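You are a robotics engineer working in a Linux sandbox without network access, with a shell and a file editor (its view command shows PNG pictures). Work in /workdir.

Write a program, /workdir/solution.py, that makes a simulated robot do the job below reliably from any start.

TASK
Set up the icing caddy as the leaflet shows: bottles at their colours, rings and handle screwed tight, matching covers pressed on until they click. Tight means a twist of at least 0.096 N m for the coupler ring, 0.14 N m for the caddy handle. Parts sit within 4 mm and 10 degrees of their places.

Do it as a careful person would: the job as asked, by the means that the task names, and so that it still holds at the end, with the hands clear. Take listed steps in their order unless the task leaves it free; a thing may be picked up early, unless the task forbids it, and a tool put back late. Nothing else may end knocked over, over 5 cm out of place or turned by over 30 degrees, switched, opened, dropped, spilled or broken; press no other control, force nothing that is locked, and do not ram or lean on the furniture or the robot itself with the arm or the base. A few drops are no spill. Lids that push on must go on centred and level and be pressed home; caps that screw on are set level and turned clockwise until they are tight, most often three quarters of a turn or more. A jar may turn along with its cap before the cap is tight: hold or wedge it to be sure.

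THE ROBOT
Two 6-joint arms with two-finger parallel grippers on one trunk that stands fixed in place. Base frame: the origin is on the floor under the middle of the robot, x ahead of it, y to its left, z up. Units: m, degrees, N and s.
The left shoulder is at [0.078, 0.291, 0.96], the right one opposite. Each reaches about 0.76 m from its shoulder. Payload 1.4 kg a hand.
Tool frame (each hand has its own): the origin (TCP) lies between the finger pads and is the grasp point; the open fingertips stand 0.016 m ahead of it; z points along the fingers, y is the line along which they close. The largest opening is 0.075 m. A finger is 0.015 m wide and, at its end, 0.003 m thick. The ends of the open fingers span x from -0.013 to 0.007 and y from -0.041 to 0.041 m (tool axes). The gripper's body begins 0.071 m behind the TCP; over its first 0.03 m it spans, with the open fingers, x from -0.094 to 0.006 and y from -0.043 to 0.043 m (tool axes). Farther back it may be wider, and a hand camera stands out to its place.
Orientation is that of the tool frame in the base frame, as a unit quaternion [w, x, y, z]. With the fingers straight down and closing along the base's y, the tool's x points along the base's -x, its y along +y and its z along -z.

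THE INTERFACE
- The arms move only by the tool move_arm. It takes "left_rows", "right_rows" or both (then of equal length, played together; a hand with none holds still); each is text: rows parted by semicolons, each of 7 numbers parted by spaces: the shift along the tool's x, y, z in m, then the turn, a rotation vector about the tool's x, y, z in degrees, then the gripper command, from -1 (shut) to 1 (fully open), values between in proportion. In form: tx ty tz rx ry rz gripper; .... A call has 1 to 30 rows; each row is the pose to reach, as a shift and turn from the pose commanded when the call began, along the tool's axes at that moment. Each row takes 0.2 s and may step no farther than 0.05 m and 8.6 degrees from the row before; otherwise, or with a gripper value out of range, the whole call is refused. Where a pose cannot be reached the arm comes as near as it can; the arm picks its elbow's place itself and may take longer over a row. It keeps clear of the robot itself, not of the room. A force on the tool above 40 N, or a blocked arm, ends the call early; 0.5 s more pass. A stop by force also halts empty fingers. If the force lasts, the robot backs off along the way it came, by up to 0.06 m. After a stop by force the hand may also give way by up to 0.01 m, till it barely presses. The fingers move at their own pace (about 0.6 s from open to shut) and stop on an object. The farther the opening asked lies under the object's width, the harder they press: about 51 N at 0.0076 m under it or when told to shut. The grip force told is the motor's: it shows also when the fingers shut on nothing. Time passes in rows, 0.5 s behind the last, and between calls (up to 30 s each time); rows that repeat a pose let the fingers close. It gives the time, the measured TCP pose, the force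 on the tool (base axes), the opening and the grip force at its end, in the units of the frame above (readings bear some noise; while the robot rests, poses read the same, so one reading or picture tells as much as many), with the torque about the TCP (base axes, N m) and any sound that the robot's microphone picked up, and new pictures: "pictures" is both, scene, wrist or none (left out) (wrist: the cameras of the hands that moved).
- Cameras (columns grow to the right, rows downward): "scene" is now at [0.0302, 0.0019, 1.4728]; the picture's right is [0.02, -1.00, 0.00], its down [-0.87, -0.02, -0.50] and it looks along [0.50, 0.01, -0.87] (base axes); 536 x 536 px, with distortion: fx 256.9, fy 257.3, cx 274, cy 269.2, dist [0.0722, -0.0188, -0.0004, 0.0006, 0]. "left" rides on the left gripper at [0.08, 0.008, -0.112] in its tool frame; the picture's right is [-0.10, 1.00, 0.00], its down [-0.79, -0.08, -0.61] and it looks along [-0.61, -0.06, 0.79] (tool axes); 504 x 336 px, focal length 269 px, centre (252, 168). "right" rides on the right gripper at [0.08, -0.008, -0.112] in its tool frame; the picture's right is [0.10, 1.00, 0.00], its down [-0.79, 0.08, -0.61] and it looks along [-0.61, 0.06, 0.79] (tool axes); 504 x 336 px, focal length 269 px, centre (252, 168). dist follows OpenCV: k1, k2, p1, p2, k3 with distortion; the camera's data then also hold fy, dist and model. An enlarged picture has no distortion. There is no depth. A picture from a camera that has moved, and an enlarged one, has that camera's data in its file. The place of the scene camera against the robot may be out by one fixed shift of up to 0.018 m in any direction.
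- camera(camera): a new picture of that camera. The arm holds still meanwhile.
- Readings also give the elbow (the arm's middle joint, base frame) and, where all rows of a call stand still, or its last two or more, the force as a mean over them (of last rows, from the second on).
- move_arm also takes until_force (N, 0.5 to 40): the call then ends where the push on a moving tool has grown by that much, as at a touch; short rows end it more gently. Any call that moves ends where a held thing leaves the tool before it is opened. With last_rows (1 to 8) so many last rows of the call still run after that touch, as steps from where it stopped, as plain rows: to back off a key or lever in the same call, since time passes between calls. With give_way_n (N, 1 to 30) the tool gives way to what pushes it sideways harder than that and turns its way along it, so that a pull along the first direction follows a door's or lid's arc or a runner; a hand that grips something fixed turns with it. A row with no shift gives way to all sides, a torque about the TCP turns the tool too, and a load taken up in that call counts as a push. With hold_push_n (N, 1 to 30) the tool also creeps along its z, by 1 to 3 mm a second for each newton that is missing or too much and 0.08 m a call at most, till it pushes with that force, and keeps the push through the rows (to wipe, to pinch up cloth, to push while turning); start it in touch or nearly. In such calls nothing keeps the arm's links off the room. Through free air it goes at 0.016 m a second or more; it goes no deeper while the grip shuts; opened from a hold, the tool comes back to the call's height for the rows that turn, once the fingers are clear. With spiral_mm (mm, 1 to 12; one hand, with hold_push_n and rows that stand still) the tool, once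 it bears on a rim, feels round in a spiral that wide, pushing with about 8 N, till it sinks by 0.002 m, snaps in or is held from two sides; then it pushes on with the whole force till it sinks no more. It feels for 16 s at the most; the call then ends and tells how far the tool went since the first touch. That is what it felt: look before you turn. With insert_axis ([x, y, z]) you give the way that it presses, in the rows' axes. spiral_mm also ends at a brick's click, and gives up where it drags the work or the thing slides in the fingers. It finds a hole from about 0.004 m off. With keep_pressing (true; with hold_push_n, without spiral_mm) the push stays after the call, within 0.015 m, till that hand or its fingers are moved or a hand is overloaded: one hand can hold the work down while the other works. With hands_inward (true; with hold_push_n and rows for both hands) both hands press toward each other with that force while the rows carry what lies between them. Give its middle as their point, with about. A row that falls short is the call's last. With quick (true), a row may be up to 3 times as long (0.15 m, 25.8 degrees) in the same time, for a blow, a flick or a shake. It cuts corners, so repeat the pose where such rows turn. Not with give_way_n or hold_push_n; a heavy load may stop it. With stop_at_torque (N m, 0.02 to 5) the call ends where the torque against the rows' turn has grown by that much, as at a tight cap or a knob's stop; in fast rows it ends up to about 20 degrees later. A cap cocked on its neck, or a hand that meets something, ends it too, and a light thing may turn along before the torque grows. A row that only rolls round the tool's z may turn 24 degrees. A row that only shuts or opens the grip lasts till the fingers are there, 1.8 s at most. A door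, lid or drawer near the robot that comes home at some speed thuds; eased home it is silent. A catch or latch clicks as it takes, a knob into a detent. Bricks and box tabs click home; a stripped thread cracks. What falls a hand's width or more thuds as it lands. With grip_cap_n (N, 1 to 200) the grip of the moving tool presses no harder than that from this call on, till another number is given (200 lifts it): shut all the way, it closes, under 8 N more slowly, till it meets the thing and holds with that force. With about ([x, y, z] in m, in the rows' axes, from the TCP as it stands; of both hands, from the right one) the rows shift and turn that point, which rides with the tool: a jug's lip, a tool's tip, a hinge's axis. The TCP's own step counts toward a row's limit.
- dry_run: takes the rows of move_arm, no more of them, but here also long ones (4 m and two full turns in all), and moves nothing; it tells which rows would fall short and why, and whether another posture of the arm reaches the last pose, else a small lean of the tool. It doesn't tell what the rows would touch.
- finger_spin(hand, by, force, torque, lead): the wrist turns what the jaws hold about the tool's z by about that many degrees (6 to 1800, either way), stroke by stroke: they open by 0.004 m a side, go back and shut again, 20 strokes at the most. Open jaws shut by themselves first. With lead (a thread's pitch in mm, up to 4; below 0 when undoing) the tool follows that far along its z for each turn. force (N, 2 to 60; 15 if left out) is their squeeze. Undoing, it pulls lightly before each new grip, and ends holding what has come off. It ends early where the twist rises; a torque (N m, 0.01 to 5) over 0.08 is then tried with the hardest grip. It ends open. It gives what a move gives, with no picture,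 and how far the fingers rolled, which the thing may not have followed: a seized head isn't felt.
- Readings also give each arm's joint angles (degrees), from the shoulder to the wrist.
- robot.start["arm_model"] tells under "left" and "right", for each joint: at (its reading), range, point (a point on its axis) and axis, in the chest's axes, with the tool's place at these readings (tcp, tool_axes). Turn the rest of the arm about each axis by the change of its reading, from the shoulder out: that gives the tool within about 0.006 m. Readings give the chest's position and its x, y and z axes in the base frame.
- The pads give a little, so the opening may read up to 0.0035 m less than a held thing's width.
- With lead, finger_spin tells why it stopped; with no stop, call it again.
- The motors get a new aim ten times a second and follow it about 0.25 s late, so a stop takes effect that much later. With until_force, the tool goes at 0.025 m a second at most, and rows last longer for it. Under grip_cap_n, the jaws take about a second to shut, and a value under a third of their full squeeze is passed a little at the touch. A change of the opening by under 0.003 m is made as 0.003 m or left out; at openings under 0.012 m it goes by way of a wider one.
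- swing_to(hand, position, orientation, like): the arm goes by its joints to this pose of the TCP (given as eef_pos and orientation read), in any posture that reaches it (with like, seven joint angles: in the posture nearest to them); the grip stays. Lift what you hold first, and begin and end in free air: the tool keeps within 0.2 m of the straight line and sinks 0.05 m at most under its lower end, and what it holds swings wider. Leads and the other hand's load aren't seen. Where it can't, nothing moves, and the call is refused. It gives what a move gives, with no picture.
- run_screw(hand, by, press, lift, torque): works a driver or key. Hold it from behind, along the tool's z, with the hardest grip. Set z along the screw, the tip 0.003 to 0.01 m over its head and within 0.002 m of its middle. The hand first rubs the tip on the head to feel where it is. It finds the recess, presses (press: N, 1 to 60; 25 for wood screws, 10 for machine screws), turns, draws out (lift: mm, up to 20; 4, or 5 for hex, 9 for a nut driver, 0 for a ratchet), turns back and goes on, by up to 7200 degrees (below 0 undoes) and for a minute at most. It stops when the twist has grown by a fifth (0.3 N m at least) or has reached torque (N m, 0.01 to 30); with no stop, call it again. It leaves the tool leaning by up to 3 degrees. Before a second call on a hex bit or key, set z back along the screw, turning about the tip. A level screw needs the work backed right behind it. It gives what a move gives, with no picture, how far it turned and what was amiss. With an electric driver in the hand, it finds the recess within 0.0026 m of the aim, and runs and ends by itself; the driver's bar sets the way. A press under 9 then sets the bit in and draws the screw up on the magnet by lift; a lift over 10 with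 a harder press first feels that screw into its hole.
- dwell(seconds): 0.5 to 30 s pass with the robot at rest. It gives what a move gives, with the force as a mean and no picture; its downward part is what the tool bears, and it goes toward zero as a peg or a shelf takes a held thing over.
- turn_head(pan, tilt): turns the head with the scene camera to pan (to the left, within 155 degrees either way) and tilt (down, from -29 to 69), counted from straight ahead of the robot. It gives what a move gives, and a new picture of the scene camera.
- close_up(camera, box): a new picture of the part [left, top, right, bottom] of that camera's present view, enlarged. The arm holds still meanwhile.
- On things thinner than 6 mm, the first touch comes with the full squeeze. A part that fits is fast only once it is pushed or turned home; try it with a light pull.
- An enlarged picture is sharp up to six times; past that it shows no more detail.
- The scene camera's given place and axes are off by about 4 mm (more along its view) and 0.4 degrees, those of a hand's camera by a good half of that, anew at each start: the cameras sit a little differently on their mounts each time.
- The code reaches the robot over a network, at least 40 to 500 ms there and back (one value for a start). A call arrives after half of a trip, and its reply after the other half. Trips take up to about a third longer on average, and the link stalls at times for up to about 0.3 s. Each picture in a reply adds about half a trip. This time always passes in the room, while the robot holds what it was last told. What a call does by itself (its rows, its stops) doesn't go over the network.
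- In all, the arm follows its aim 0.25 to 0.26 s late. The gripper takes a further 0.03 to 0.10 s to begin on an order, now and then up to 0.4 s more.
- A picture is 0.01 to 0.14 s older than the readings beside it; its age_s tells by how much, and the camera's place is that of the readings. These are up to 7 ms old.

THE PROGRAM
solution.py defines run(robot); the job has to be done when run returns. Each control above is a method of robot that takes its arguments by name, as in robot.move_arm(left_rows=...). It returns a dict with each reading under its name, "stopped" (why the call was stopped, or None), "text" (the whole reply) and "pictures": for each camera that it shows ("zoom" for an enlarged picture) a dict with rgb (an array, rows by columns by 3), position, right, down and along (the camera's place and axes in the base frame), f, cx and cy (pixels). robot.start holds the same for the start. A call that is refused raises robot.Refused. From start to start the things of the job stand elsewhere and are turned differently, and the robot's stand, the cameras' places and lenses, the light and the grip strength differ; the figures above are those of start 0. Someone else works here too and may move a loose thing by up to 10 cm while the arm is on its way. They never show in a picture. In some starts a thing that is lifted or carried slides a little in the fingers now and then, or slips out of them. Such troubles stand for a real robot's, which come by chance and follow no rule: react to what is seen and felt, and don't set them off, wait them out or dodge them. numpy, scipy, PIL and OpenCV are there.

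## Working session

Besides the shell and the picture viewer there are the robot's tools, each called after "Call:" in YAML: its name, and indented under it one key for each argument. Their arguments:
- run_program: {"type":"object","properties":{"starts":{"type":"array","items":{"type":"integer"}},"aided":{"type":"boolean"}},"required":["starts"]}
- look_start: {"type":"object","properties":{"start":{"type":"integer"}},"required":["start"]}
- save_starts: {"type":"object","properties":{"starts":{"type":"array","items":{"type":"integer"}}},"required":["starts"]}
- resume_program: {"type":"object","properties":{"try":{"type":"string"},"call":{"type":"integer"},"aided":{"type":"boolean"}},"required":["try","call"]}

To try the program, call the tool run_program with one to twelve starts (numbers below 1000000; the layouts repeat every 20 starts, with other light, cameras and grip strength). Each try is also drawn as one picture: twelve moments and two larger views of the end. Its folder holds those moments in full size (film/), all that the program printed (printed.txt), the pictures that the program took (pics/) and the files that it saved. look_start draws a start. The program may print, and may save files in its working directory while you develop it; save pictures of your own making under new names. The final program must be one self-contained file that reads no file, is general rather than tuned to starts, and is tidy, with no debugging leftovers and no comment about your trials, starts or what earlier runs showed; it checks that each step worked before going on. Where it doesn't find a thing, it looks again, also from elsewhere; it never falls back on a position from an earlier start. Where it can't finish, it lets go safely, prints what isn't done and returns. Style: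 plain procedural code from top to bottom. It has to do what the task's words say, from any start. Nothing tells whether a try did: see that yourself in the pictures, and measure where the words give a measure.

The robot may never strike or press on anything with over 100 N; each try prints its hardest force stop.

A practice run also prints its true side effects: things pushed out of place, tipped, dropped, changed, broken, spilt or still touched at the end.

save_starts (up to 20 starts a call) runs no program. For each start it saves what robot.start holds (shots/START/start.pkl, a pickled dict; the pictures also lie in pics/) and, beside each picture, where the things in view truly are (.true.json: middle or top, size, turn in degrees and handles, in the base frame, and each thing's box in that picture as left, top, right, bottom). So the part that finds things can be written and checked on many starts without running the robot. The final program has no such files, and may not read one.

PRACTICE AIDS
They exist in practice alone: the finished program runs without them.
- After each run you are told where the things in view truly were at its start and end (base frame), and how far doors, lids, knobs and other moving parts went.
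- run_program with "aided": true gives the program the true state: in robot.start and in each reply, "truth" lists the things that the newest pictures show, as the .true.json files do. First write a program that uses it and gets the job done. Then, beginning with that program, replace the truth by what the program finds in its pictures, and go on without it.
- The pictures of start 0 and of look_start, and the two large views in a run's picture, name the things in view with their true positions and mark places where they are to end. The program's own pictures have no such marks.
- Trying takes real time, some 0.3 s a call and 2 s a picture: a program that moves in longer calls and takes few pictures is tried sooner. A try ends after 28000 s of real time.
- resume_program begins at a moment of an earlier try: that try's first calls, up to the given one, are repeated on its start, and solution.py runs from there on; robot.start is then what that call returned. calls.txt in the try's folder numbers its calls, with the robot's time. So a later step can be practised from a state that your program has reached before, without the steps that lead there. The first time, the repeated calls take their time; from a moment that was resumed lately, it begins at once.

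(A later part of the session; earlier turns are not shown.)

```bash
cd /workdir && cat my/src/j_hand.py
```

```text
# ---------------------------------------------------------------- taking and putting

GRIP_FORCE = 35


def set_fingers(arm, opening, force=GRIP_FORCE):
    arm.opening = opening
    send(arm, arm.aim[None], grip_cap_n=force)


def opening_for(tools, width, part):
    """The opening with most room on both sides of the fingers."""
    openings = np.minimum(width + np.array([20, 16, 12, 9, 6]) * MM, 75 * MM)
    things = everything(part)
    outside = [hand_room(tools, opening, things, floor=False).min() + 1 * MM for opening in openings]
    return openings[np.minimum(outside, (openings - width) / 2).round(3).argmax()]


def sight_part(arm, part):
    """Looks at a part with the hand camera. Gives its pose as this hand finds it."""
    shape, others = part.shape, screens(part)
    picture = hand_look(arm, apply(part.pose, shape.middle), shape.size + 20 * MM)
    frames = [part.pose] + best_scans(picture, shape, [part.pose], 12 * MM, 1, others=others)
    prior = rest_doubt(part, part.pose, 3) + doubt([0, 0, 2], 0)
    found = max((fit([picture], shape, part.pose, prior, 4 * MM, others, start=frame) for frame in frames),
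                key=lambda one: one.support)
    note(picture, [(part.shape, found.pose)], "part")
    say("  part", name(part), round(found.support, 2), found.count, (found.pivot - apply(part.pose, part.shape.middle)) / MM, turn_vector(found.pose[:3, :3] @ part.pose[:3, :3].T) / DEG)
    if found.count < 20:
        raise Trouble(f"the {name(part)} is hidden from the hand's camera")
    if found.support < 0.42:
        state.misses.append((part.kind, apply(part.pose, shape.middle)))
        part.pose, part.perched = part.pose if part.seat else None, False
        raise Trouble(f"the {name(part)} is not where it was")
    if part.kind in TWO_FACED and not part.seat:
        other = fit([picture], shape, flipped(part, found.pose), prior, 4 * MM, others)
        if other.support > found.support + 0.05:
            part.pose = other.pose
            raise Trouble(f"the {name(part)} lies the other way round")
    return found.pose


def off_ground(tool, opening, margin):
    """The tool's pose, raised where the hand would come nearer to the ground than the margin."""
    skin = apply(tool, hand_skin(opening))
    return shifted(tool, UP * max((ground(skin) - skin[:, 2]).max() + margin, 0))


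def approach(arm, part, tool, grip, play=0):
    """Brings the open fingers round the part, after a close look at it. Gives the part's pose."""
    set_fingers(arm, opening_for(line(backed(tool, grip.back), tool, 20 * MM), grip.width + play, part))
    travel(arm, joints_for(arm, backed(tool, grip.back))[0])
    frame = sight_part(arm, part)
    rise = (apply(frame, part.shape.middle) - apply(part.pose, part.shape.middle))[2]
    tool = off_ground(frame @ inverse(part.pose) @ tool, arm.opening, rise + 1.5 * MM)
    arm.retreat = backed(tool, grip.back)
    reach(arm, tool, 1.5 * MM)
    return frame


def squeeze(arm, part, width, force=GRIP_FORCE):
    set_fingers(arm, 0, force)
    say("  width", round(arm.width / MM, 1), round(width / MM, 1))
    if not -5 < (arm.width - width) / MM < (4 if part.kind == "tip" else 2):
        raise Trouble(f"the fingers did not get the {name(part)}")


def centred(shape, grip):
    """The part's pose in the tool's frame, once the fingers have pushed it into the middle between them."""
    by_ends = abs(grip[1, 2]) > 0.7
    across = grip[:3, :3] @ unit(grip[1, :3] * ([0, 0, 1] if by_ends else [1, 1, 0]))
    point = apply(grip, shape.middle if by_ends else UP * np.clip(inverse(grip)[2, 3], 0, shape.height))
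    return shifted(turned(grip, between(across, np.array([0, 1, 0])), point), [0, -point[1], 0])


def take(arm, part, tool, grip, play=0):
    frame = approach(arm, part, tool, grip, play)
    lie = centred(part.shape, inverse(tool_of(arm)) @ frame)
    squeeze(arm, part, grip.width)
    arm.held, arm.hold, arm.grip, arm.retreat, part.perched, state.clicks = part, grip, lie, None, False, 0


def pick(part, leg):
    take(leg.arm, part, leg.pick, leg.grip, leg.play)
    leg.arm.retreat = shifted(tool_of(leg.arm), LIFT)
    withdraw(leg.arm, fade=False)


def shove(part):
    """Pushes a part that no grip reaches along the ground with the fingertips."""
    arm, stance, tool, push = best_shove(part)
    part.shoves.append(unit(push))
    park(other_than(arm))
    approach(arm, part, tool, stance)
    start = tool_of(arm)
    sunk = shifted(start, UP * push[2])
    trace(arm, np.vstack([line(start, sunk, 2 * MM), line(sunk, shifted(start, push), 4 * MM)]), fade=False)
    part.pose, part.perched, arm.retreat = pushed(part, push * [0.7, 0.7, 0]), False, backed(tool_of(arm), stance.back)
    withdraw(arm)


def held_pose(arm):
    return tool_of(arm) @ arm.grip


def slides(picture, shape, frame, tool):
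    """The likeliest poses of a part that may have slid or turned between the fingers."""
    field = edge_field(picture, 0.8 * MM * picture.f / norm(tool[:3, 3] - picture.pose[:3, 3]))
    shifts = np.mgrid[-36:37:2, 0:1, -36:37:2].reshape(3, -1).T * MM
    ranked = []
    for angle in np.arange(-60, 61, 4) * DEG:
        start = turned(frame, tool[:3, 1] * angle, tool[:3, 3])
        local, _, normals = visible_edges(picture, shape, start, [])
        ways = shifts @ tool[:3, :3].T
        ways = ways[gaps(tool[:3, 3] + 6 * MM * tool[:3, 2] - ways[None], [thing("", shape, start)], False)[0] < 6 * MM]
        if len(local) > 12 and len(ways):
            pixels = project(picture, apply(start, local) + ways[:, None])
            scores = ((sample(field, pixels) * doubled(normals)).sum(2) * inside(picture, pixels)).sum(1)
            ranked += [(scores[k] / (len(local) + 5), shifted(start, ways[k])) for k in np.argsort(-scores)[:8]]
    chosen = []
    for _, start in sorted(ranked, key=lambda one: -one[0]):
        if all(norm(apply(start, shape.corners) - apply(other, shape.corners)).max() > 7 * MM for other in chosen):
            chosen.append(start)
    return chosen[:10]


def sight_held(arm, picture):
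    """Measures how the part lies in the fingers: it can slide and turn between them, but hardly sideways."""
    part, tool, others, expected = arm.held, tool_of(arm), screens(), held_pose(arm)
    prior = doubt([2, 0.7, 2], [0.7, 2, 0.7], tool[:3, :3])

    def refine(start, reach, slack=1):
        return fit([picture], part.shape, start, slack * prior, reach, others, tool[:3, 3])

    def distances(frame):
        return np.sort(norm(apply(frame, [0 * UP, part.shape.height * UP]) - picture.pose[:3, 3]))

    def merit(one):
        """A change of distance is believed less readily: a glossy rim makes a part look narrower than it is."""
        change = abs(distances(one.pose) - distances(expected)).max()
        return one.support - min(0.015 * change / MM, 0.11) + 0.03 * (one is found)

    found = refine(expected, 4 * MM)
    if found.support < 0.7:
        starts = [expected] + [flipped(part, expected)] * (part.kind in TWO_FACED)
        starts = [start for frame in starts for start in slides(picture, part.shape, frame, tool)]
        found = max([found] + [refine(refine(start, 3 * MM, 4).pose, 2 * MM) for start in starts], key=merit)
    say("  held", round(found.support, 2), found.count, (inverse(tool) @ found.pose @ inverse(arm.grip))[:3, 3] / MM, turn_vector((inverse(tool) @ found.pose @ inverse(arm.grip))[:3, :3]) / DEG)
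    if found.support > 0.4:
        arm.grip = inverse(tool) @ found.pose


def aligned(frame, goal, square):
    """The goal, spun about its axis to come nearest to the frame; a square part only by quarter turns."""
    near = turn(between(frame[:3, 2], goal[:3, 2])) @ frame[:3, :3]
    spin = turn_vector(goal[:3, :3].T @ near)[2]
    return spun(goal, np.round(spin / (np.pi / 2)) * np.pi / 2 if square else spin)


def let_go(arm):
    """Opens the fingers, at first only a little so that a round part cannot roll off, and draws them out."""
    part, tool, width = arm.held, tool_of(arm), arm.width + 1 * MM
    part.pose = held_pose(arm)
    way = line(tool, backed(tool, arm.hold.back), 20 * MM)
    arm.held, arm.retreat = None, way[-1]
    if tilt_of(part.pose) > 45 * DEG:
        set_fingers(arm, width + 4 * MM)
        state.robot.dwell(seconds=2)
    set_fingers(arm, opening_for(way, width, part))
    withdraw(arm)


def withdraw(arm, **options):
    """Takes the hand out the way it came, as far as the arm can follow."""
    way = line(tool_of(arm), arm.retreat, 6 * MM)
    arm.retreat, arm.push = None, np.zeros(3)
    within = np.cumprod(joints_for(arm, shifted(way, arm.trim))[1] > -2 * DEG) > 0
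    if within.any():
        trace(arm, way[within], **options)


def put_down(arm, tool, frame):
    """Puts the held part on the ground, to be taken anew with another grip."""
    part = arm.held
    travel(arm, joints_for(arm, shifted(tool, LIFT))[0])
    picture = hand_look(arm, apply(held_pose(arm), part.shape.middle), part.shape.size + 15 * MM)
    sight_held(arm, picture)
    note(picture, [(part.shape, held_pose(arm))], "held")
    tool = settle(part.shape, aligned(held_pose(arm), frame, arm.hold.flat)) @ inverse(arm.grip)
    tool = off_ground(tool, arm.width, 0)
    with contextlib.suppress(Hindered):
        reach(arm, shifted(tool, UP * 6 * MM), 2 * MM)
        glide(arm, tool, 2 * MM, push=-UP * 0.8)
    say("  put", (tool_of(arm) - tool)[:3, 3] / MM)
    let_go(arm)
    part.pose = settle(part.shape, part.pose)


# ---------------------------------------------------------------- fitting a part

# Where a part is tried, from the place seen: along the camera's line of sight, which is the less sure, and across.
NUDGES = np.array([[0, 0], [-1.8, 0], [2, 0], [0, 1.3], [0, -1.3], [-3.3, 0], [3.6, 0]])


def joined(things):
    """Several things as one shape, in the world frame."""
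    edges = [np.column_stack([apply(one.pose, one.shape.edges[:, :3]),
                              (one.shape.edges[:, 3:12].reshape(-1, 3) @ one.pose[:3, :3].T).reshape(-1, 9),
                              one.shape.edges[:, 12]]) for one in things]
    return Record(edges=np.vstack(edges), hulls=hulls_of(things))


def find_seat(picture, seat, part, frame):
    """The seat's pose in a picture, by what it is made of; the part at the frame hides some of that."""
    mouth = apply(seat.pose, UP * seat.depth)
    others = screens(part, *seat.base) + placed(part.shape.hulls, frame)
    found = fit([picture], joined(seat.base), np.eye(4), doubt(2, 0.4), 3.5 * MM, others, mouth)
    note(picture, [(part.shape, frame), (joined(seat.base), found.pose)], "seat")
    say("  seat", round(found.support, 2), found.count, (found.pivot - mouth) / MM)
    return shifted(seat.pose, found.pivot - mouth if found.support > 0.3 else np.zeros(3))


def sight_seat(arm, seat):
    """Sees the held part and its seat in one picture. Gives the pose that the part is to reach."""
    part, mouth = arm.held, apply(seat.pose, UP * seat.depth)
    between_both = (held_pose(arm)[:3, 3] + mouth) / 2 + UP * min(part.shape.height, 0.06) / 4
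    picture = hand_look(arm, between_both, seat.view)
    sight_held(arm, picture)
    return aligned(held_pose(arm), find_seat(picture, seat, part, held_pose(arm)), arm.hold.flat)


def lower(arm, goal, height, force=0):
    """Takes the held part straight to a height over its goal. Gives the height that it has reached."""
    glide(arm, shifted(goal, UP * height) @ inverse(arm.grip), 2 * MM, push=-UP * force)
    say("  lower", round(height / MM, 1), force, (held_pose(arm) - goal)[:3, 3] / MM)
    return held_pose(arm)[2, 3] - goal[2, 3]


def insert(arm, tool, seat):
    """Sets the held part on its seat, by sight first and then by feel. Gives its pose there."""
    away = unit((seat.pose[:3, 3] - apply(tool, CAMERA_PLACE)) * [1, 1, 0])
    # The brush's dark foot cannot be made out in front of its dark hole, so it is looked at a little beyond.
    aside = away * 16 * MM * (arm.held.kind == "brush")
    hover = seat.depth + 5 * MM
    travel(arm, joints_for(arm, shifted(tool, UP * seat.lift + aside))[0])
    for nudge in (seat.play * NUDGES - [0.7 * MM, 0]) @ [away, np.cross(UP, away)]:
        for offset in (aside, 0):
            goal = shifted(sight_seat(arm, seat), nudge)
            if hand_room((goal @ inverse(arm.grip))[None], arm.width + 4 * MM, everything())[0] < -2 * MM:
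                raise Trouble(f"the {name(arm.held)} lies badly in the fingers")
            reach(arm, shifted(goal, UP * hover + offset) @ inverse(arm.grip))
        entered = lower(arm, goal, seat.depth - 6 * MM) < seat.depth - 2.5 * MM
        if entered and any(abs(lower(arm, goal, 0, force)) < 3 * seat.play for force in (1.5, 4)):
            return goal
        lower(arm, goal, hover)
        if aside.any():
            lower(arm, shifted(goal, aside), hover)
    raise Trouble(f"the {name(arm.held)} does not go on its seat")


def foot_offset(arm, height):
    """How far the held handle's foot is from the stud's axis, by the head camera, if it is at that height."""
    frame, others = held_pose(arm), screens()
    picture = head_look(state.caddy.pose[:3, 3] + UP * 30 * MM, 0.06)
    track_caddy(picture, placed(arm.held.shape.hulls, frame))
    stud, frame[2, 3] = np.r_[state.caddy.pose[:2, 3], height], height
    shifts = [*np.mgrid[-12:13:4, -10:11:5, 0:1].reshape(3, -1).T * MM, stud - frame[:3, 3]]
    fits = [fit([picture], STEM, frame, doubt([8, 8, 0.05], 1.5), 3 * MM, others, frame[:3, 3], shifted(frame, shift))
            for shift in shifts]
    # The stem is darker than anything round it.
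    shades = [np.median(picture.lab[silhouette(picture, STEM.pieces[:1], one.pose), 0]) for one in fits]
    found = max((one for one, shade in zip(fits, shades) if shade <= 1.3 * min(shades)),
                key=lambda one: one.support - 4 * norm(one.pivot - stud))
    note(picture, [(STEM, found.pose)], "foot")
    say("  foot", round(found.support, 2), found.count, (found.pivot - stud) / MM, (found.pivot - frame[:3, 3]) / MM, between(UP, found.pose[:3, 2]) / DEG)
    if found.support < 0.35:
        raise Trouble("the handle's foot cannot be seen")
    return (found.pivot - stud) * [1, 1, 0]


def mount(arm, tool, seat):
    """Puts the handle over the stud. When it lands on the stud's top instead, the aim is set right by that miss."""
    travel(arm, joints_for(arm, shifted(tool, UP * seat.lift))[0])
    floor, jitter = seat.pose[2, 3], np.random.default_rng(0)
    for attempt in range(21):
        if attempt % 7 == 0:
            sight_held(arm, hand_look(arm, apply(tool_of(arm), arm.grip[:3, 3] / 3), seat.view))
            goal = aligned(held_pose(arm), seat.pose, False)
            reach(arm, shifted(goal, UP * (seat.depth + 12 * MM)) @ inverse(arm.grip))
            foot = held_pose(arm)[:3, 3]
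            goal = shifted(goal, (foot - goal[:3, 3]) * [1, 1, 0] - foot_offset(arm, foot[2]))
        lower(arm, goal, seat.depth + 6 * MM)
        sunk = lower(arm, goal, seat.depth - 2 * MM, 0.6) < seat.depth - 3 * MM
        if sunk:
            lower(arm, goal, 0, 2)
        miss = foot_offset(arm, floor if sunk else floor + seat.depth)
        if sunk and norm(miss) < 3 * MM:
            return goal
        caught = lower(arm, goal, seat.depth + 6 * MM) < seat.depth - 3 * MM
        if caught:
            lower(arm, goal, 0, 1)
            return goal
        scatter = jitter.normal(0, 0.1 * MM * (attempt % 7), 3) * [1, 1, 0]
        goal = shifted(goal, scatter - 0.65 * miss / max(norm(miss) / (6 * MM), 1))
    raise Trouble("the handle does not go on the stud")


def set_on(arm, tool, seat):
    """Brings the held part on its seat. If that fails, the way back is straight up till the part is clear."""
    try:
        return (mount if arm.held.kind == "handle" else insert)(arm, tool, seat)
    except Trouble:
        if arm.held:
            lowest = apply(held_pose(arm), arm.held.shape.corners)[:, 2].min()
            arm.retreat = shifted(tool_of(arm), UP * max(seat.pose[2, 3] + seat.lift - lowest, 0))
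        raise


def wrist_lever(arm, tools):
    """The lever by which a push downward bends the soft wrist."""
    return norm(jacobian(arm.sign, joints_for(arm, tools)[0])[..., 2, 3:])


def press(arm, goal):
    """Presses the held cover harder and harder, till it clicks or the wrist would bend too far."""
    for force in np.arange(8, min(4.3 / wrist_lever(arm, tool_of(arm)), 33), 3):
        if not state.clicks:
            with contextlib.suppress(Hindered):
                lower(arm, goal, 0, force)
    with contextlib.suppress(Hindered):
        lower(arm, goal, 0, 1)


def press_home(part):
    """Grips a cover that has not clicked anew, with the fingers as steep as may be, and presses again."""
    options = []
    for arm, grip in itertools.product(state.arms, grips_for("cover")):
        costs, tools = (row[0] for row in stances(arm, [grip], part.pose, 5 * MM * UP, everything(part)))
        costs += 60 * wrist_lever(arm, tools) + grip.cost + failures(part, arm, grip) + NEVER * (not grip.fitting)
        options.append((costs.min(), arm, grip, tools[costs.argmin()]))
    cost, arm, grip, tool = min(options, key=lambda option: option[0])
    if cost >= NEVER:
        raise Trouble(f"there is no room to press the {name(part)}")
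    say("PRESS", name(part), arm.side, round(np.arcsin(grip.tool[0, 2]) / DEG), wrist_lever(arm, tool))
    park(other_than(arm))
    part.failed.append((arm.side, grip.tool))
    take(arm, part, tool, grip)
    press(arm, held_pose(arm))
    let_go(arm)
    check_seated(arm, part, part.seat)


def sits(picture, part, seat):
    """Whether the picture shows the part upright on its seat. Gives also the part's pose, if it is seen."""
    expected = aligned(part.pose, find_seat(picture, seat, part, part.pose), False)
    fits = [fit([picture], part.shape, expected, doubt(2, 3), 4 * MM, screens(part), start=start)
            for start in (expected, part.pose)]
    found = max(fits, key=lambda one: one.support)
    offset = found.pivot - apply(expected, part.shape.middle)
    note(picture, [(part.shape, found.pose)], "sits")
    say("  sits", picture.camera, round(found.support, 2), found.count, offset / MM, round(tilt_of(found.pose) / DEG, 1))
    if found.support < 0.47:
        return False, None
    return norm(offset) < 3.5 * MM and tilt_of(found.pose) < 8 * DEG, found.pose


def book(part, seat):
    part.failed = part.failed if part.seat else []
    part.seat, part.pose, part.perched = seat, seat.pose, False
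    part.fast = state.clicks > 0 if part.kind == "cover" else not seat.thread


def check_seated(arm, part, seat):
    """Books the part as seated if either camera shows it so; else it counts as loose again."""
    middle, half = apply(part.pose, part.shape.middle), part.shape.size + 25 * MM
    good, frame = sits(hand_look(arm, middle, half), part, seat)
    if not good:
        park(arm)
        good = sits(head_look(middle, half), part, seat)[0]
    if not good:
        part.seat, part.pose, part.perched = None, frame, frame is not None
        raise Trouble(f"the {name(part)} does not sit in its place")
    book(part, seat)


def confirm(part):
    """Checks that a part which only rests on its seat is still there."""
    middle, seat = apply(part.pose, part.shape.middle), part.seat
    if not sits(head_look(middle, 0.06), part, seat)[0]:
        arm = state.arms[int(middle[1] < 0)]
        travel(arm, views_of(arm, middle, 1)[0])
        check_seated(arm, part, seat)
        park(arm)


# ---------------------------------------------------------------- screwing

def orbit(arm, frame, tool, start, end, sink=0, **options):
    """Carries the tool, given in the frame, round that frame's axis from one spin to another."""
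    share = np.linspace(0, 1, int(abs(end - start) / (7 * DEG)) + 2)[1:, None]
    trace(arm, frame @ pose(-UP * sink * share, turn(UP * (start + share * (end - start)))) @ tool, **options)


def best_stroke(part):
    """The arm and the grip with the longest stroke round the part, and the spins at which it begins and ends."""
    grips = [grip for grip in grips_for(part.kind) if grip.fitting and grip.cost < 1.3 and grip.tool[0, 2] > -0.01]
    spans = np.array([free_turns(arm, grips, part, part.pose) for arm in state.arms])
    costs = np.array([[[grip.cost + failures(part, arm, grip)] for grip in grips] for arm in state.arms])
    merits = np.where(spans > 0, np.minimum(spans, 200 * DEG) - 30 * DEG * costs, -NEVER)
    if merits.max() <= -NEVER:
        raise Trouble(f"there is no room to turn the {name(part)}")
    side, index, spin = np.unravel_index(merits.argmax(), spans.shape)
    first = spin * 2 * np.pi / len(SPINS)
    return state.arms[side], grips[index], first, first - spans[side, index, spin]


def stroke(arm, frame, tool, start, end, thread, push):
    """Turns clockwise in short pieces, till the twist rises or the fingers slide off. Gives the spin reached."""
    spins = np.linspace(start, end, int((start - end) / (13.9 * DEG)) + 2)
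    lead = thread.pitch / (2 * np.pi)
    for before, after in zip(spins, spins[1:]):
        orbit(arm, shifted(frame, UP * lead * (before - start)), tool, before, after, lead * (before - after),
              push=-UP * push, fade=False)
        astray = (tool_of(arm) - spun(frame, after) @ tool)[:2, 3]
        say("   twist", round(after / DEG), arm.torque[2], astray / MM)
        if arm.torque[2] > thread.twist or norm(astray) > 6 * MM:
            break
    return after


def sight_height(arm, part, frame):
    """Where the screwed part is, as this hand finds it, and how high it still is over its tight place."""
    picture = hand_look(arm, apply(frame, UP * max(part.shape.height - 30 * MM, 0)), 45 * MM)
    home = shifted(part.seat.pose, -UP * part.seat.thread.length)
    if part.kind == "ring":
        home = shifted(find_seat(picture, part.seat, part, frame), -UP * part.seat.thread.length)
    found = fit([picture], part.shape, frame, doubt([1, 1, 3], 0.3), 4 * MM, screens(part))
    note(picture, [(part.shape, found.pose)], "height")
    say("  height", round(found.support, 2), found.count, (found.pose - frame)[:3, 3] / MM, round((found.pose - home)[2, 3] / MM, 1))
    if found.support > 0.4:
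        frame = shifted(frame, UP * (found.pose - frame)[2, 3])
    return frame, (frame - home)[2, 3]


def screw(part):
    """Turns the part on its thread till two strokes have met the twist of a tight part at the thread's end."""
    thread = part.seat.thread
    arm, grip, first, last = best_stroke(part)
    say("SCREW", name(part), arm.side, round(np.arcsin(grip.tool[0, 2]) / DEG), round((first - last) / DEG))
    park(other_than(arm))
    part.failed.append((arm.side, grip.tool))
    spin, swept = (first + last) / 2, 0
    frame = approach(arm, part, spun(part.pose, spin) @ grip.tool, grip)
    opening = min(arm.opening, grip.width + 14 * MM)
    for _ in range(int(2 * (thread.length / thread.pitch + 1) * 2 * np.pi / max(first - last, 45 * DEG))):
        squeeze(arm, part, grip.width, thread.squeeze)
        arm.retreat = None
        starting = swept < np.pi and len(part.failed) == 1
        reached = stroke(arm, frame, grip.tool, spin, last, thread, 1.5 * starting)
        rose, swept = arm.torque[2] > thread.twist, swept + spin - reached
        if starting:
            glide(arm, tool_of(arm))
        frame = shifted(frame, UP * thread.pitch * (reached - spin) / (2 * np.pi))
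        set_fingers(arm, opening)
        spin = (first + last) / 2 if reached > last + 20 * DEG or rose else first
        orbit(arm, frame, grip.tool, reached, spin)
        arm.retreat = backed(tool_of(arm), grip.back)
        frame, height = sight_height(arm, part, frame)
        part.pose = shifted(part.seat.pose, UP * np.clip(height - thread.length, -thread.length, 0))
        part.rises += rose and height < thread.slack
        tell(part)
        if part.rises >= 2:
            part.pose, part.fast = shifted(part.seat.pose, -UP * thread.length), True
            break
    withdraw(arm)
    if not part.fast:
        raise Trouble(f"the {name(part)} is not tight yet")
```

```bash
cd /workdir && cat my/src/k_job.py
```

```text
# ---------------------------------------------------------------- the job

# In mm: how high a part's foot is over the caddy's top when it is set on, how deep it goes in or over,
# from how high it is brought, half of what a picture of it takes in, and its play on the seat.
SEATS = {"brush": (-24.5, 24.5, 38, 70, 1.7), "bottle": (-24.5, 24.5, 38, 90, 2.2), "tip": (75.8, 10.4, 25, 40, 1),
         "ring": (73.7, 40, 54, 45, 1), "cover": (82, 31.7, 46, 50, 1), "handle": (4.2, 10, 131, 100, 1)}
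# The squeeze lets the fingers slip well before a thread would strip; the twist is the reading of a tight part.
THREADS = {"ring": Record(length=10 * MM, pitch=3.3 * MM, slack=3 * MM, squeeze=17, twist=0.21),
           "handle": Record(length=4.2 * MM, pitch=1 * MM, slack=4.5 * MM, squeeze=26, twist=0.28)}


def seat_for(kind, colour):
    height, depth, lift, view, play = np.array(SEATS[kind]) * MM
    spot = state.sockets[colour] if colour else BRUSH_HOLE * (kind == "brush")
    stack = [part for part in state.parts if colour and part.seat and part.seat.colour == colour]
    return Record(colour=colour, base=stack or [state.caddy], pose=state.caddy.pose @ pose(spot + UP * height),
                  depth=depth, lift=lift, view=view, play=play, thread=THREADS.get(kind))


def seated(kind, colour):
    return next((part for part in state.parts if part.kind == kind and part.seat and part.seat.colour == colour), None)


def choose(kind, colour):
    """The loose part of this kind that is easiest to take."""
    parts = [part for part in state.parts if part.kind == kind and part.colour in (None, colour) and not part.seat]
    if all(part.pose is None for part in parts):
        parts[0].pose = look_around(parts[0])
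    return min((part for part in parts if part.pose is not None),
               key=lambda part: (not part.perched, part.tries, tilt_of(part.pose) > 0.3, part.pose[0, 3]))


def landed(part, seat):
    """Looks whether a part that left the fingers has fallen on its seat."""
    part.pose = seat.pose
    good, frame = sits(head_look(apply(seat.pose, part.shape.middle), part.shape.size), part, seat)
    part.pose, part.perched = frame, frame is not None
    if good:
        book(part, seat)
    return part.seat is not None


def bring(kind, colour):
    """Takes a part and fits it, or else puts it down so that it can be taken with a better grip."""
    survey()
    if kind == "ring":
        confirm(seated("tip", colour))
    seat, slipped, state.slipped = seat_for(kind, colour), state.slipped, None
    if slipped and slipped.pose is None and landed(slipped, seat):
        return
    part = choose(kind, colour)
    part.tries += 1
    leg = plan(part, seat)
    if leg is None:
        if kind != "bottle" and any(one.kind == kind and not one.seat and not one.tries for one in state.parts):
            raise Trouble(f"no grip reaches the {name(part)} yet")
        shove(part)
        return
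    arm = leg.arm
    park(other_than(arm))
    part.failed.append((arm.side, leg.grip.tool))
    pick(part, leg)
    if leg.last:
        goal = set_on(arm, leg.put, seat)
        if kind == "cover":
            press(arm, goal)
        let_go(arm)
        check_seated(arm, part, seat_for(kind, colour))
        tell(part)
    else:
        put_down(arm, leg.put, leg.frame)
        part.failed.pop()
        part.tries -= 1


def recover():
    """Leaves both hands empty and clear of the work."""
    for arm in state.arms:
        arm.push = np.zeros(3)
        if not arm.held and arm.opening < arm.width:
            set_fingers(arm, min(arm.width + 14 * MM, 75 * MM))
        if arm.retreat is not None:
            withdraw(arm)
        if arm.held:
            put_down(arm, *spare_place(arm))


def attempt(action, *arguments):
    """Runs an action from a clear start. Tells whether it went through."""
    try:
        recover()
        action(*arguments)
        return True
    except (Trouble, state.robot.Refused, ValueError, IndexError, cv2.error) as trouble:
        print(f"Setback: {trouble}.")
        return False


def insist(action, *arguments):
    return any(attempt(action, *arguments) for _ in range(4))


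def finished(step):
    part = seated(*step)
    return part is not None and part.fast


def park_both():
    for arm in state.arms:
        park(arm)


def prepare(robot):
    """Finds the things and learns the arms' errors. Tells whether that worked."""
    state.robot, state.clicks, state.slipped, state.table = robot, 0, None, 0.76
    state.parts, state.misses, state.white = [], [], {}
    state.arms = [make_arm(robot.start, side) for side in SIDES]
    state.caddy, state.tray, state.leaflet = thing("caddy", CADDY), thing("tray", TRAY), thing("leaflet", LEAFLET)
    state.holder, state.peg = thing("holder", HOLDER), thing("peg", PEG)
    state.fixtures = [state.caddy, state.tray, state.leaflet, state.holder, state.peg,
                      thing("stand", STAND, pose((-0.035, 0, 0.91)))]
    if not (insist(park_both) and insist(find_caddy) and insist(find_fixtures)):
        return False
    state.parts = [thing(kind, SHAPES[kind], colour=colour) for kind in ("bottle", "cover") for colour in COLOURS]
    state.parts += [thing(kind, SHAPES[kind]) for kind in ["handle", "brush"] + ["tip"] * 4 + ["ring"] * 4]
    return insist(survey) and all(insist(calibrate, arm) for arm in state.arms)


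def steps():
    """The leaflet's steps. Far sockets come first, and of those the one across from where such parts lie."""
    out = [("brush", None)]
    for kind in ("bottle", "tip", "ring", "cover"):
        side = np.sign(sum((part.pose - state.caddy.pose)[1, 3] for part in state.parts
                           if part.kind == kind and part.pose is not None))
        out += [(kind, colour) for colour in sorted(COLOURS, key=lambda one: state.sockets[one] @ [-2, side, 0])]
    return out + [("handle", None)]


def work():
    """Goes through the steps. Within one kind of part, a place that gives trouble waits for the others."""
    tries = dict.fromkeys(steps(), 0)
    while todo := [step for step in tries if not finished(step)]:
        step = min((step for step in todo if step[0] == todo[0][0]), key=lambda step: tries[step] // 5)
        if tries[step] == 20:
            break
        tries[step] += 1
        checkpoint(*step)
        if seated(*step):
            attempt(press_home if step[0] == "cover" else screw, seated(*step))
        else:
            attempt(bring, *step)
    insist(park_both)
    names = [f"{kind} at {colour}" if colour else kind for kind, colour in todo]
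    print("Not done: " + ", ".join(names) if todo else "Done.")


def run(robot):
    if prepare(robot):
        work()
    else:
        print("Not done: nothing is set up, as the caddy could not be found or measured.")
```

```bash
cd /workdir && grep -n -E "CK|checkpoint|Setback|PLAN|search|around|sits|check " runs/033_start57/say.txt | sed -n 1,140p | cut -c1-190
```

```text
2:[15] search red bottle 0.59 (array([0.43, 0.24, 0.78]), np.float64(0.0))
3:[15] search yellow bottle 0.65 (array([0.65, 0.3 , 0.76]), np.float64(0.0))
4:[15] search green bottle 0.65 (array([0.6 , 0.17, 0.78]), np.float64(0.0))
5:[15] search blue bottle 0.52 (array([0.43, 0.32, 0.78]), np.float64(0.0))
6:[15] search red cover 0.75 (array([ 0.55, -0.19,  0.79]), np.float64(89.0))
7:[15] search yellow cover 0.74 (array([ 0.7 , -0.01,  0.78]), np.float64(88.0))
8:[15] search green cover 0.71 (array([ 0.56, -0.22,  0.78]), np.float64(0.0))
9:[15] search blue cover 0.67 (array([ 0.54, -0.07,  0.79]), np.float64(88.0))
10:[15] search handle 0.67 (array([0.43, 0.39, 0.78]), np.float64(0.0))
11:[15] search brush 0.63 (array([0.53, 0.39, 0.78]), np.float64(0.0))
12:[15] search tip 0.51 (array([0.35, 0.15, 0.76]), np.float64(0.0))
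13:[15] search tip 0.42 (array([ 0.63, -0.2 ,  0.76]), np.float64(0.0))
14:[15] search tip 0.4 (array([ 0.34, -0.14,  0.76]), np.float64(0.0))
15:[15] search tip 0.35 False
16:[15] search ring 0.6 (array([ 0.49, -0.1 ,  0.78]), np.float64(0.0))
17:[15] search ring 0.59 (array([ 0.49, -0.04,  0.78]), np.float64(0.0))
18:[15] search ring 0.59 (array([ 0.49, -0.16,  0.78]), np.float64(0.0))
19:[15] search ring 0.58 (array([ 0.49, -0.22,  0.78]), np.float64(0.0))
20:=== CHECKPOINT 73 brush None t 216
22:[86] search tip 0.39 (array([ 0.56, -0.03,  0.78]), np.float64(0.0))
23:[86] PLAN brush left 30 3.2 1 [ -6.  38.  87.  34. 113.  50.] [ 32.  19. 117.  12.  91.   2.]
36:[106]   sits left 0.66 95 [-0.41  0.47 -0.21] 0.2
38:=== CHECKPOINT 106 bottle yellow t 285
40:[114] check tip 0.37 0.71
41:[120] search tip 0.41 (array([ 0.56, -0.03,  0.78]), np.float64(0.0))
42:[120] PLAN yellow bottle left 40 3.2 1 [ 1. 51. 75. 14. 96.  8.] [ 34.  39.  91.  14. 111.  27.]
55:[140]   sits left 0.69 182 [-3.29  0.58  1.09] 1.1
57:[143]   sits scene 0.69 198 [-0.97  1.07  0.72] 0.9
59:=== CHECKPOINT 143 bottle red t 365
61:[149] check tip 0.37 0.39
62:[156] search tip 0.4 (array([ 0.63, -0.2 ,  0.76]), np.float64(0.0))
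63:[156] PLAN red bottle left 30 3.2 1 [ 11.  14. 128.   7.  95.   9.] [ 23.  36.  92.  22. 101.  20.]
76:[175]   sits left 0.7 207 [-3.42  0.32  1.9 ] 2.1
78:[177]   sits scene 0.66 194 [-0.44 -0.12  1.75] 0.5
80:=== CHECKPOINT 177 bottle blue t 437
82:[184] PLAN blue bottle left 20 4.8 1 [ -6.  26. 103.  52.  69. -97.] [ 32.  38.  83.  47.  73. -56.]
95:[206]   sits left 0.67 224 [-0.44  1.55  0.91] 0.5
97:=== CHECKPOINT 206 bottle green t 506
99:[215] PLAN green bottle left 30 3.4 1 [15. 51. 67. 31. 96. 11.] [ 18.  29. 101.  37.  61. -69.]
112:[237]   sits left 0.74 200 [0.53 0.74 1.22] 0.8
114:=== CHECKPOINT 237 tip red t 585
116:[246] PLAN tip left 30 4.1 1 [58. 47. 85. 16. 89. -2.] [21. 30. 87. 32. 93.  5.]
129:[267]   sits left 0.68 102 [ 1.28 -0.3  -2.16] 0.5
131:=== CHECKPOINT 267 tip yellow t 656
133:[273] check tip 0.37 0.41
134:[280] search tip 0.37 (array([ 0.63, -0.2 ,  0.76]), np.float64(0.0))
135:[280] PLAN tip right 40 4.2 1 [58. 45. 96. -2. 88. -2.] [38. 39. 76. 24. 95.  6.]
148:[300]   sits right 0.78 92 [ 0.83  0.48 -1.37] 0.1
150:=== CHECKPOINT 300 tip green t 728
152:[307] check tip 0.37 0.43
153:[315] search tip 0.38 (array([ 0.63, -0.2 ,  0.76]), np.float64(0.0))
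154:[315] PLAN tip right 40 4.2 1 [28. 47. 90.  2. 89. -2.] [ 47.  39.  77.  24.  82. -10.]
167:[337]   sits right 0.7 95 [ 0.31  0.49 -1.11] 0.2
169:=== CHECKPOINT 337 tip blue t 808
171:[343] check tip 0.36 0.42
172:[351] search tip 0.38 (array([ 0.63, -0.2 ,  0.76]), np.float64(0.0))
173:[351] PLAN tip right 40 5.2 1 [10. 51. 84.  3. 96.  8.] [45. 26. 97. 16. 99. 11.]
185:Setback: the tip slipped out of the fingers.
186:=== CHECKPOINT 369 tip blue t 874
188:[383] search tip 0.29 False
190:[384]   sits scene 0.37 97 [-0.12 -0.01 -0.04] 0.7
191:[386] around tip 0.39
192:[389] around tip 0.39
193:[394] around tip 0.39
194:[396] around tip 0.39
195:[399] around tip 0.43
196:[402] around tip 0.43
197:[406] around tip 0.43
198:[409] around tip 0.43
199:[413] around tip 0.43
200:[416] around tip 0.43
201:[419] around tip 0.43
202:[422] around tip 0.43
203:[422] PLAN tip left -110 13.6 2 [ 15.  30. 116.  35.  88.   2.] [54. 58. 64. 59. 90. -6.]
205:Setback: the tip is not where it was.
206:=== CHECKPOINT 426 tip blue t 1037
208:[439] search tip 0.28 False
209:[441] around tip 0.43
210:[444] around tip 0.43
211:[449] around tip 0.43
212:[451] around tip 0.43
213:[454] around tip 0.43
214:[457] around tip 0.43
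215:[461] around tip 0.43
216:[464] around tip 0.43
217:[468] around tip 0.43
218:[471] around tip 0.43
219:[474] around tip 0.43
220:[477] around tip 0.43
221:[477] PLAN tip left 30 4.1 1 [-25.  38. 103.   7.  92.   4.] [35. 22. 98. 29. 92.  4.]
223:Setback: the tip is not where it was.
224:=== CHECKPOINT 481 tip blue t 1198
226:[495] search tip 0.27 False
227:[497] around tip 0.41
228:[500] around tip 0.41
229:[505] around tip 0.41
230:[507] around tip 0.41
231:[510] around tip 0.41
232:[513] around tip 0.41
233:[517] around tip 0.41
234:[520] around tip 0.41
235:[524] around tip 0.41
236:[527] around tip 0.41
237:[530] around tip 0.41
238:[533] around tip 0.41
239:[533] PLAN tip right -70 9.8 1 [ 23.  75.  35.  37. 113.  31.] [ 21.  49.  92.  20.  21. 108.]
241:Setback: the tip is not where it was.
242:=== CHECKPOINT 539 tip blue t 1366
244:[553] search tip 0.29 False
245:[555] around tip 0.37
246:[558] around tip 0.37
247:[563] around tip 0.37
248:[565] around tip 0.37
249:[568] around tip 0.37
250:[571] around tip 0.37
251:[575] around tip 0.37
252:[578] around tip 0.37
253:[582] around tip 0.37
254:[585] around tip 0.37
255:[588] around tip 0.37
256:[591] around tip 0.37
257:Setback: the tip was not found.
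258:=== CHECKPOINT 591 tip blue t 1518
260:[605] search tip 0.29 False
261:[607] around tip 0.38
262:[610] around tip 0.38
263:[615] around tip 0.38
264:[617] around tip 0.38
265:[620] around tip 0.38
266:[623] around tip 0.38
267:[627] around tip 0.38
268:[630] around tip 0.38
269:[634] around tip 0.38
270:[637] around tip 0.38
271:[640] around tip 0.38
272:[643] around tip 0.38
273:Setback: the tip was not found.
274:=== CHECKPOINT 643 tip blue t 1668
276:[657] search tip 0.28 False
277:[659] around tip 0.41
```

```bash
cd /workdir && cat my/dbg.py my/lite.py my/t_plan.py my/t_hit.py tmp/mkfail.py my/resume.py my/build.sh; ls runs/033_start57 runs/033_start57/dbg | head -30
```

```text
# ======== development only
import pickle, time, traceback
np.set_printoptions(precision=2, suppress=True, linewidth=200)
_print = print
def print(*a):
    with open('say.txt', 'a') as f: _print(*a, file=f)
    if str(a[0]).startswith(('Done', 'Not done', 'real time')): _print(*a)
class Logged:
    def __init__(s, robot):
        s.r = robot; s.start = robot.start; s.Refused = robot.Refused; s.log = [('start', {}, s.strip(robot.start))]; s.truth = robot.start.get('truth'); s.last = robot.start; s.waited = 0
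    def strip(s, r):
        r = dict(r)
        if 'pictures' in r: r['pictures'] = {k: {**v, 'rgb': cv2.imencode('.png', v['rgb'])[1]} for k, v in r['pictures'].items()}
        return r
    def __getattr__(s, name):
        def call(**k):
            t = time.time()
            try: r = getattr(s.r, name)(**k)
            except s.Refused as e:
                s.log.append((name, k, {'refused': str(e)})); print('REFUSED', name, e); raise
            s.waited += time.time() - t
            s.log.append((name, k, s.strip(r)))
            if 't' in r: s.last = r
            if r.get('truth') is not None: s.truth = r['truth']
            if r.get('stopped') or any('out of reach' in key for key in r): print(f'  [{len(s.log)-1}] STOP', r.get('stopped'), [key for key in r if 'reach' in key])
            for key in r:
                if 'sound' in key or 'micro' in key or 'heard' in key: print(f'  [{len(s.log)-1}]', key, r[key])
            return r
        return call
def say(*a): print(f'[{len(state.robot.log)-1}]', *a)
_run = run
def run(robot):
    logged = robot if type(robot).__name__ == 'Replay' else Logged(robot); t = time.time()
    try:
        if 'experiment' in globals(): experiment(logged)
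        elif resumed(logged): work()
        else: _run(logged)
    except Exception: print(traceback.format_exc()[-1500:])
    finally:
        print('real time', round(time.time() - t), 'robot', round(logged.waited), 'calls', len(logged.log), 'sim', logged.last['t'])
        if logged is not robot: pickle.dump(logged.log, open('log.pkl', 'wb'))
import base64, os, zlib
RESUMES = None
def checkpoint(*label):
    r = state.robot
    if type(r).__name__ == 'Replay': return
    d = {k: v for k, v in state.__dict__.items() if k != 'robot'}
    os.makedirs('ck', exist_ok=True); n = len(r.log) - 1 + getattr(state, 'offset', 0)
    pickle.dump(d, open(f'ck/{n}.pkl', 'wb')); print(f'=== CHECKPOINT {n}', *label, 't', round(r.last['t']))
def resumed(robot):
    if RESUMES is None or robot.start['t'] < 1: return False
    RESUME = RESUMES[min(RESUMES, key=lambda t: abs(t - robot.start['t']))]
    state.__dict__.update(pickle.loads(zlib.decompress(base64.b64decode(RESUME[1])))); state.robot = robot; state.offset = RESUME[0]
    for p in state.parts: p.shape = SHAPES[p.kind]; p.tries = getattr(p, "tries", 0); p.shoves = getattr(p, "shoves", [])
    return True
def note(picture, items, label):
    im = cv2.resize((np.clip(picture.rgb, 0, 1) ** 0.8 * 255).astype(np.uint8)[..., ::-1], None, fx=1.5, fy=1.5, interpolation=cv2.INTER_CUBIC)
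    for (shape, frame), col in zip(items, [(255, 0, 255), (255, 255, 0), (0, 255, 0)]):
        for u, v in (visible_edges(picture, shape, frame, [])[1] * 1.5).astype(int): im[max(v - 1, 0):v + 1, max(u - 1, 0):u + 1] = col
    os.makedirs('dbg', exist_ok=True); n = len(state.robot.log) - 1
    cv2.imwrite(f'dbg/{n:04d}_{label}.jpg', im)
    pickle.dump((picture.pose, picture.blockers, [f for s, f in items]), open(f'dbg/{n:04d}_{label}.pkl', 'wb'))
def tell(part):
    held = [a for a in state.arms if a.held is part]; mid = apply(held_pose(held[0]) if held else part.pose, part.shape.middle)
    say('   TRUTH', [(t['centre'], t['yaw'], t['tilt']) for t in state.robot.truth or [] if t['name'].endswith(part.kind) and norm(np.array(t['centre']) - mid) < 0.04], 'believed', (mid / MM).round())
_attempt = attempt
def attempt(action, *arguments):
    try: return _attempt(action, *arguments)
    except Exception:
        print('EXCEPTION', traceback.format_exc()[-1200:]); state.crashes = getattr(state, 'crashes', 0) + 1
        if state.crashes > 3: raise
        return False
import pickle,os,re,numpy as np
def lite(run):
    p=f'/workdir/runs/{run}/lite.pkl'
    if not os.path.exists(p):
        L=pickle.load(open(f'/workdir/runs/{run}/log.pkl','rb'))
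        for n,k,r in L:
            for v in r.get('pictures',{}).values(): v['rgb']=None
        pickle.dump(L,open(p,'wb'))
    return pickle.load(open(p,'rb'))
def lines(run): return open(f'/workdir/runs/{run}/say.txt').read().split('\n')
def nums(s): return np.array([float(x) for x in re.findall(r'-?\d+\.?\d*(?:e-?\d+)?',s)])
import sys; sys.path.insert(0,'/workdir/my')
from dev import *
np.set_printoptions(precision=1,suppress=True,linewidth=200)
ns=load(); globals().update({k:v for k,v in ns.items() if not k.startswith('__')})
def restore(run,n):
    state.__dict__.update(pickle.load(open(f'/workdir/runs/{run}/ck/{n}.pkl','rb')))
    for p in state.parts: p.shape=SHAPES[p.kind]; p.rises=0; p.tries=getattr(p,"tries",0); p.shoves=getattr(p,"shoves",[])
if __name__=='__main__':
    restore(sys.argv[1],sys.argv[2]); kind,colour=sys.argv[3:5]
    part=[p for p in state.parts if p.kind==kind and p.colour==colour][0]
    print(part.pose[:3,3]*1e3,part.pose[:3,2],'leaflet',state.leaflet.pose[:3,3]*1e3,np.degrees(turn_vector(state.leaflet.pose[:3,:3])))
    grips=grips_for(kind)
    for arm in state.arms:
        for label,things in (('free',None),('all',everything(part)),('no leaflet',everything(part,state.leaflet))):
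            c,t=stances(arm,grips,part.pose,LIFT,things)
            print(arm.side,label,[(round(g.tool[2,3]*1e3),round(np.degrees(np.arctan2(g.tool[0,2],-g.tool[2,2]))),round(x,1)) for g,x in zip(grips,c.min(1)) if x<NEVER])
import sys; sys.path.insert(0,'/workdir/my')
from t_plan import *
from lite import lite
run=sys.argv[1]; restore(run,sys.argv[2]); L=lite(run)
for i in map(int,sys.argv[3:]):
    n,k,r=L[i]; arm=state.arms['right_rows' in k]; arm.motors=read_motors(r,arm.side); arm.width=r[arm.side+'_gripper_width']; q=joints_of(arm)[None]
    for one in everything():
        a=gaps(wrist_skin(arm.sign,q)+arm.model[18:],[one],False).min(); h=hand_room(tool_of(arm)[None],arm.width,[one],False)[0]
        if min(a,h)<0.012: print(i,name(one),one.seat and one.seat.colour,'wrist',round(a*1e3,1),'hand',round(h*1e3,1))
import sys; sys.path.insert(0,'/workdir/my')
from t_plan import *
run,n,kind,colour=sys.argv[1:5]
restore(run,n)
for i,p in enumerate(state.parts):
    if p.kind==kind and p.colour in (None,colour) and not p.seat and p.pose is not None:
        pickle.dump(({k:v for k,v in state.__dict__.items()},p,seat_for(kind,colour)),open(f'/workdir/tmp/fail_{run[4:]}_{kind}_{i}.pkl','wb'))
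print('tray',state.tray.pose[:3,3]*1e3,'leaflet',state.leaflet.pose[:3,3]*1e3,np.degrees(turn_vector(state.leaflet.pose[:3,:3])),'table',state.table)
for p in state.parts:
    if not p.seat and p.pose is not None: print(name(p),apply(p.pose,p.shape.middle)*1e3,round(np.degrees(tilt_of(p.pose))),round(np.degrees(np.arctan2(p.pose[1,2],p.pose[0,2]))))
# resume.py RUN N [RUN N ...] : appends the checkpoints to solution.py (chosen by the robot's time)
import sys,pickle,zlib,base64,re,numpy as np
out={}
for run,n in zip(sys.argv[1::2],map(int,sys.argv[2::2])):
    d=pickle.load(open(f'/workdir/runs/{run}/ck/{n}.pkl','rb'))
    t=int(re.search(rf'CHECKPOINT {n} .* t (\d+)',open(f'/workdir/runs/{run}/say.txt').read())[1])
    out[t]=(n,base64.b64encode(zlib.compress(pickle.dumps(d))))
open('/workdir/solution.py','a').write(f'\nRESUMES = {out!r}\n')
#!/bin/bash
# build.sh            -> final program; build.sh dbg -> with logging; build.sh x1 -> experiment my/x1.py with logging
cd /workdir
if [ -z "$1" ]; then cat my/src/*.py | grep -vE '^\s*(say|note|tell|checkpoint)\(' | sed -e :a -e '/^\n*$/{$d;N;ba' -e '}' > solution.py
elif [ "$1" = dbg ]; then cat my/src/*.py my/dbg.py > solution.py
else cat my/src/*.py my/$1.py my/dbg.py > solution.py; fi
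python3 my/lint.py; wc -l solution.py
runs/033_start57:
calls.txt
ck
dbg
film
film.png
log.pkl
pics
printed.txt
say.txt
solution.py

runs/033_start57/dbg:
0089_part.jpg
0089_part.pkl
0097_seat.jpg
0097_seat.pkl
0100_seat.jpg
0100_seat.pkl
0106_seat.jpg
0106_seat.pkl
0106_sits.jpg
0106_sits.pkl
0123_part.jpg
0123_part.pkl
0129_seat.jpg
0129_seat.pkl
0133_seat.jpg
0133_seat.pkl
0140_seat.jpg
```

```bash
cd /workdir && sed -n 169,191p runs/033_start57/say.txt | cut -c1-200; ls runs/033_start57/dbg | grep -E "^03[5-9].*jpg"; ls runs/033_start57/pics | grep -E "^03[5-9]|^3[5-9]" | head -40; cat my/mont.py
```

```text
=== CHECKPOINT 337 tip blue t 808
[340]   caddy 0.79 307 [-0.01 -0.   -0.  ] 0.0
[343] check tip 0.36 0.42
[351] search tip 0.38 (array([ 0.63, -0.2 ,  0.76]), np.float64(0.0))
[351] PLAN tip right 40 5.2 1 [10. 51. 84.  3. 96.  8.] [45. 26. 97. 16. 99. 11.]
[355]   part tip 0.71 42 [1.6  3.79 4.51] [ 0.02  0.06 -0.  ]
[357]   reach 1 [ 0.09  0.16 -0.61] 0.24
[358]   width 20.5 23.6
[361]   held 0.75 80 [  8.22   1.02 -12.28] [ 0.29  1.18 -0.04]
[361]   seat 0.69 123 [-1.28  1.53  1.51]
[364]   reach 2 [-2.29 -0.36 -1.26] 0.55
[365]   held 0.77 79 [ 0.08 -0.01 -0.01] [ 0.02  0.16 -0.02]
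[365]   seat 0.56 111 [-2.11  1.23  1.52]
[366]   reach 0 [0.53 0.25 0.48] 0.35
[367]   lower 4.4 0 [0.81 0.96 6.24]
  [368] STOP stopped in row 10 (right hand): the held thing left the tool; the commanded pose is now the measured one []
Setback: the tip slipped out of the fingers.
=== CHECKPOINT 369 tip blue t 874
[372]   caddy 0.79 307 [-0.1  -0.01 -0.  ] 0.01
[383] search tip 0.29 False
[384]   seat 0.65 123 [-0.06 -0.21  1.74]
[384]   sits scene 0.37 97 [-0.12 -0.01 -0.04] 0.7
[386] around tip 0.39
0355_part.jpg
0361_seat.jpg
0365_seat.jpg
0384_seat.jpg
0384_sits.jpg
036_zoom.json
036_zoom.png
039_zoom.json
039_zoom.png
350_zoom.json
350_zoom.png
351_zoom.json
351_zoom.png
352_zoom.json
352_zoom.png
354_zoom.json
354_zoom.png
355_zoom.json
355_zoom.png
356_zoom.json
356_zoom.png
360_zoom.json
360_zoom.png
366_zoom.json
366_zoom.png
371_zoom.json
371_zoom.png
379_zoom.json
379_zoom.png
382_zoom.json
382_zoom.png
383_zoom.json
383_zoom.png
384_zoom.json
384_zoom.png
385_zoom.json
385_zoom.png
386_zoom.json
386_zoom.png
387_zoom.json
387_zoom.png
388_zoom.json
388_zoom.png
389_zoom.json
389_zoom.png
import sys, cv2, numpy as np
def montage(files, out, cols=2, scale=1.0, label=True):
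    ims=[cv2.imread(f) if isinstance(f,str) else f for f in files]
    ims=[cv2.resize(i,None,fx=scale,fy=scale,interpolation=cv2.INTER_CUBIC if scale>1 else cv2.INTER_AREA) for i in ims]
    h=max(i.shape[0] for i in ims); w=max(i.shape[1] for i in ims)
    rows=(len(ims)+cols-1)//cols
    M=np.zeros((rows*h,cols*w,3),np.uint8)
    for k,i in enumerate(ims):
        r,c=divmod(k,cols); M[r*h:r*h+i.shape[0],c*w:c*w+i.shape[1]]=i
        if label and isinstance(files[k],str):
            cv2.putText(M,'/'.join(files[k].split('/')[-3:]).replace('/pics','').replace('.png',''),(c*w+3,r*h+14),0,0.45,(0,255,255),1)
    cv2.imwrite(out,M)
if __name__=='__main__':
    montage(sys.argv[4:],sys.argv[1],int(sys.argv[2]),float(sys.argv[3]))
```

```bash
cd /workdir && d=runs/033_start57/dbg; python3 my/mont.py tmp/m.png 3 0.6 $d/0355_part.jpg $d/0361_seat.jpg $d/0365_seat.jpg $d/0384_seat.jpg $d/0384_sits.jpg
```

```text
(no output)
```

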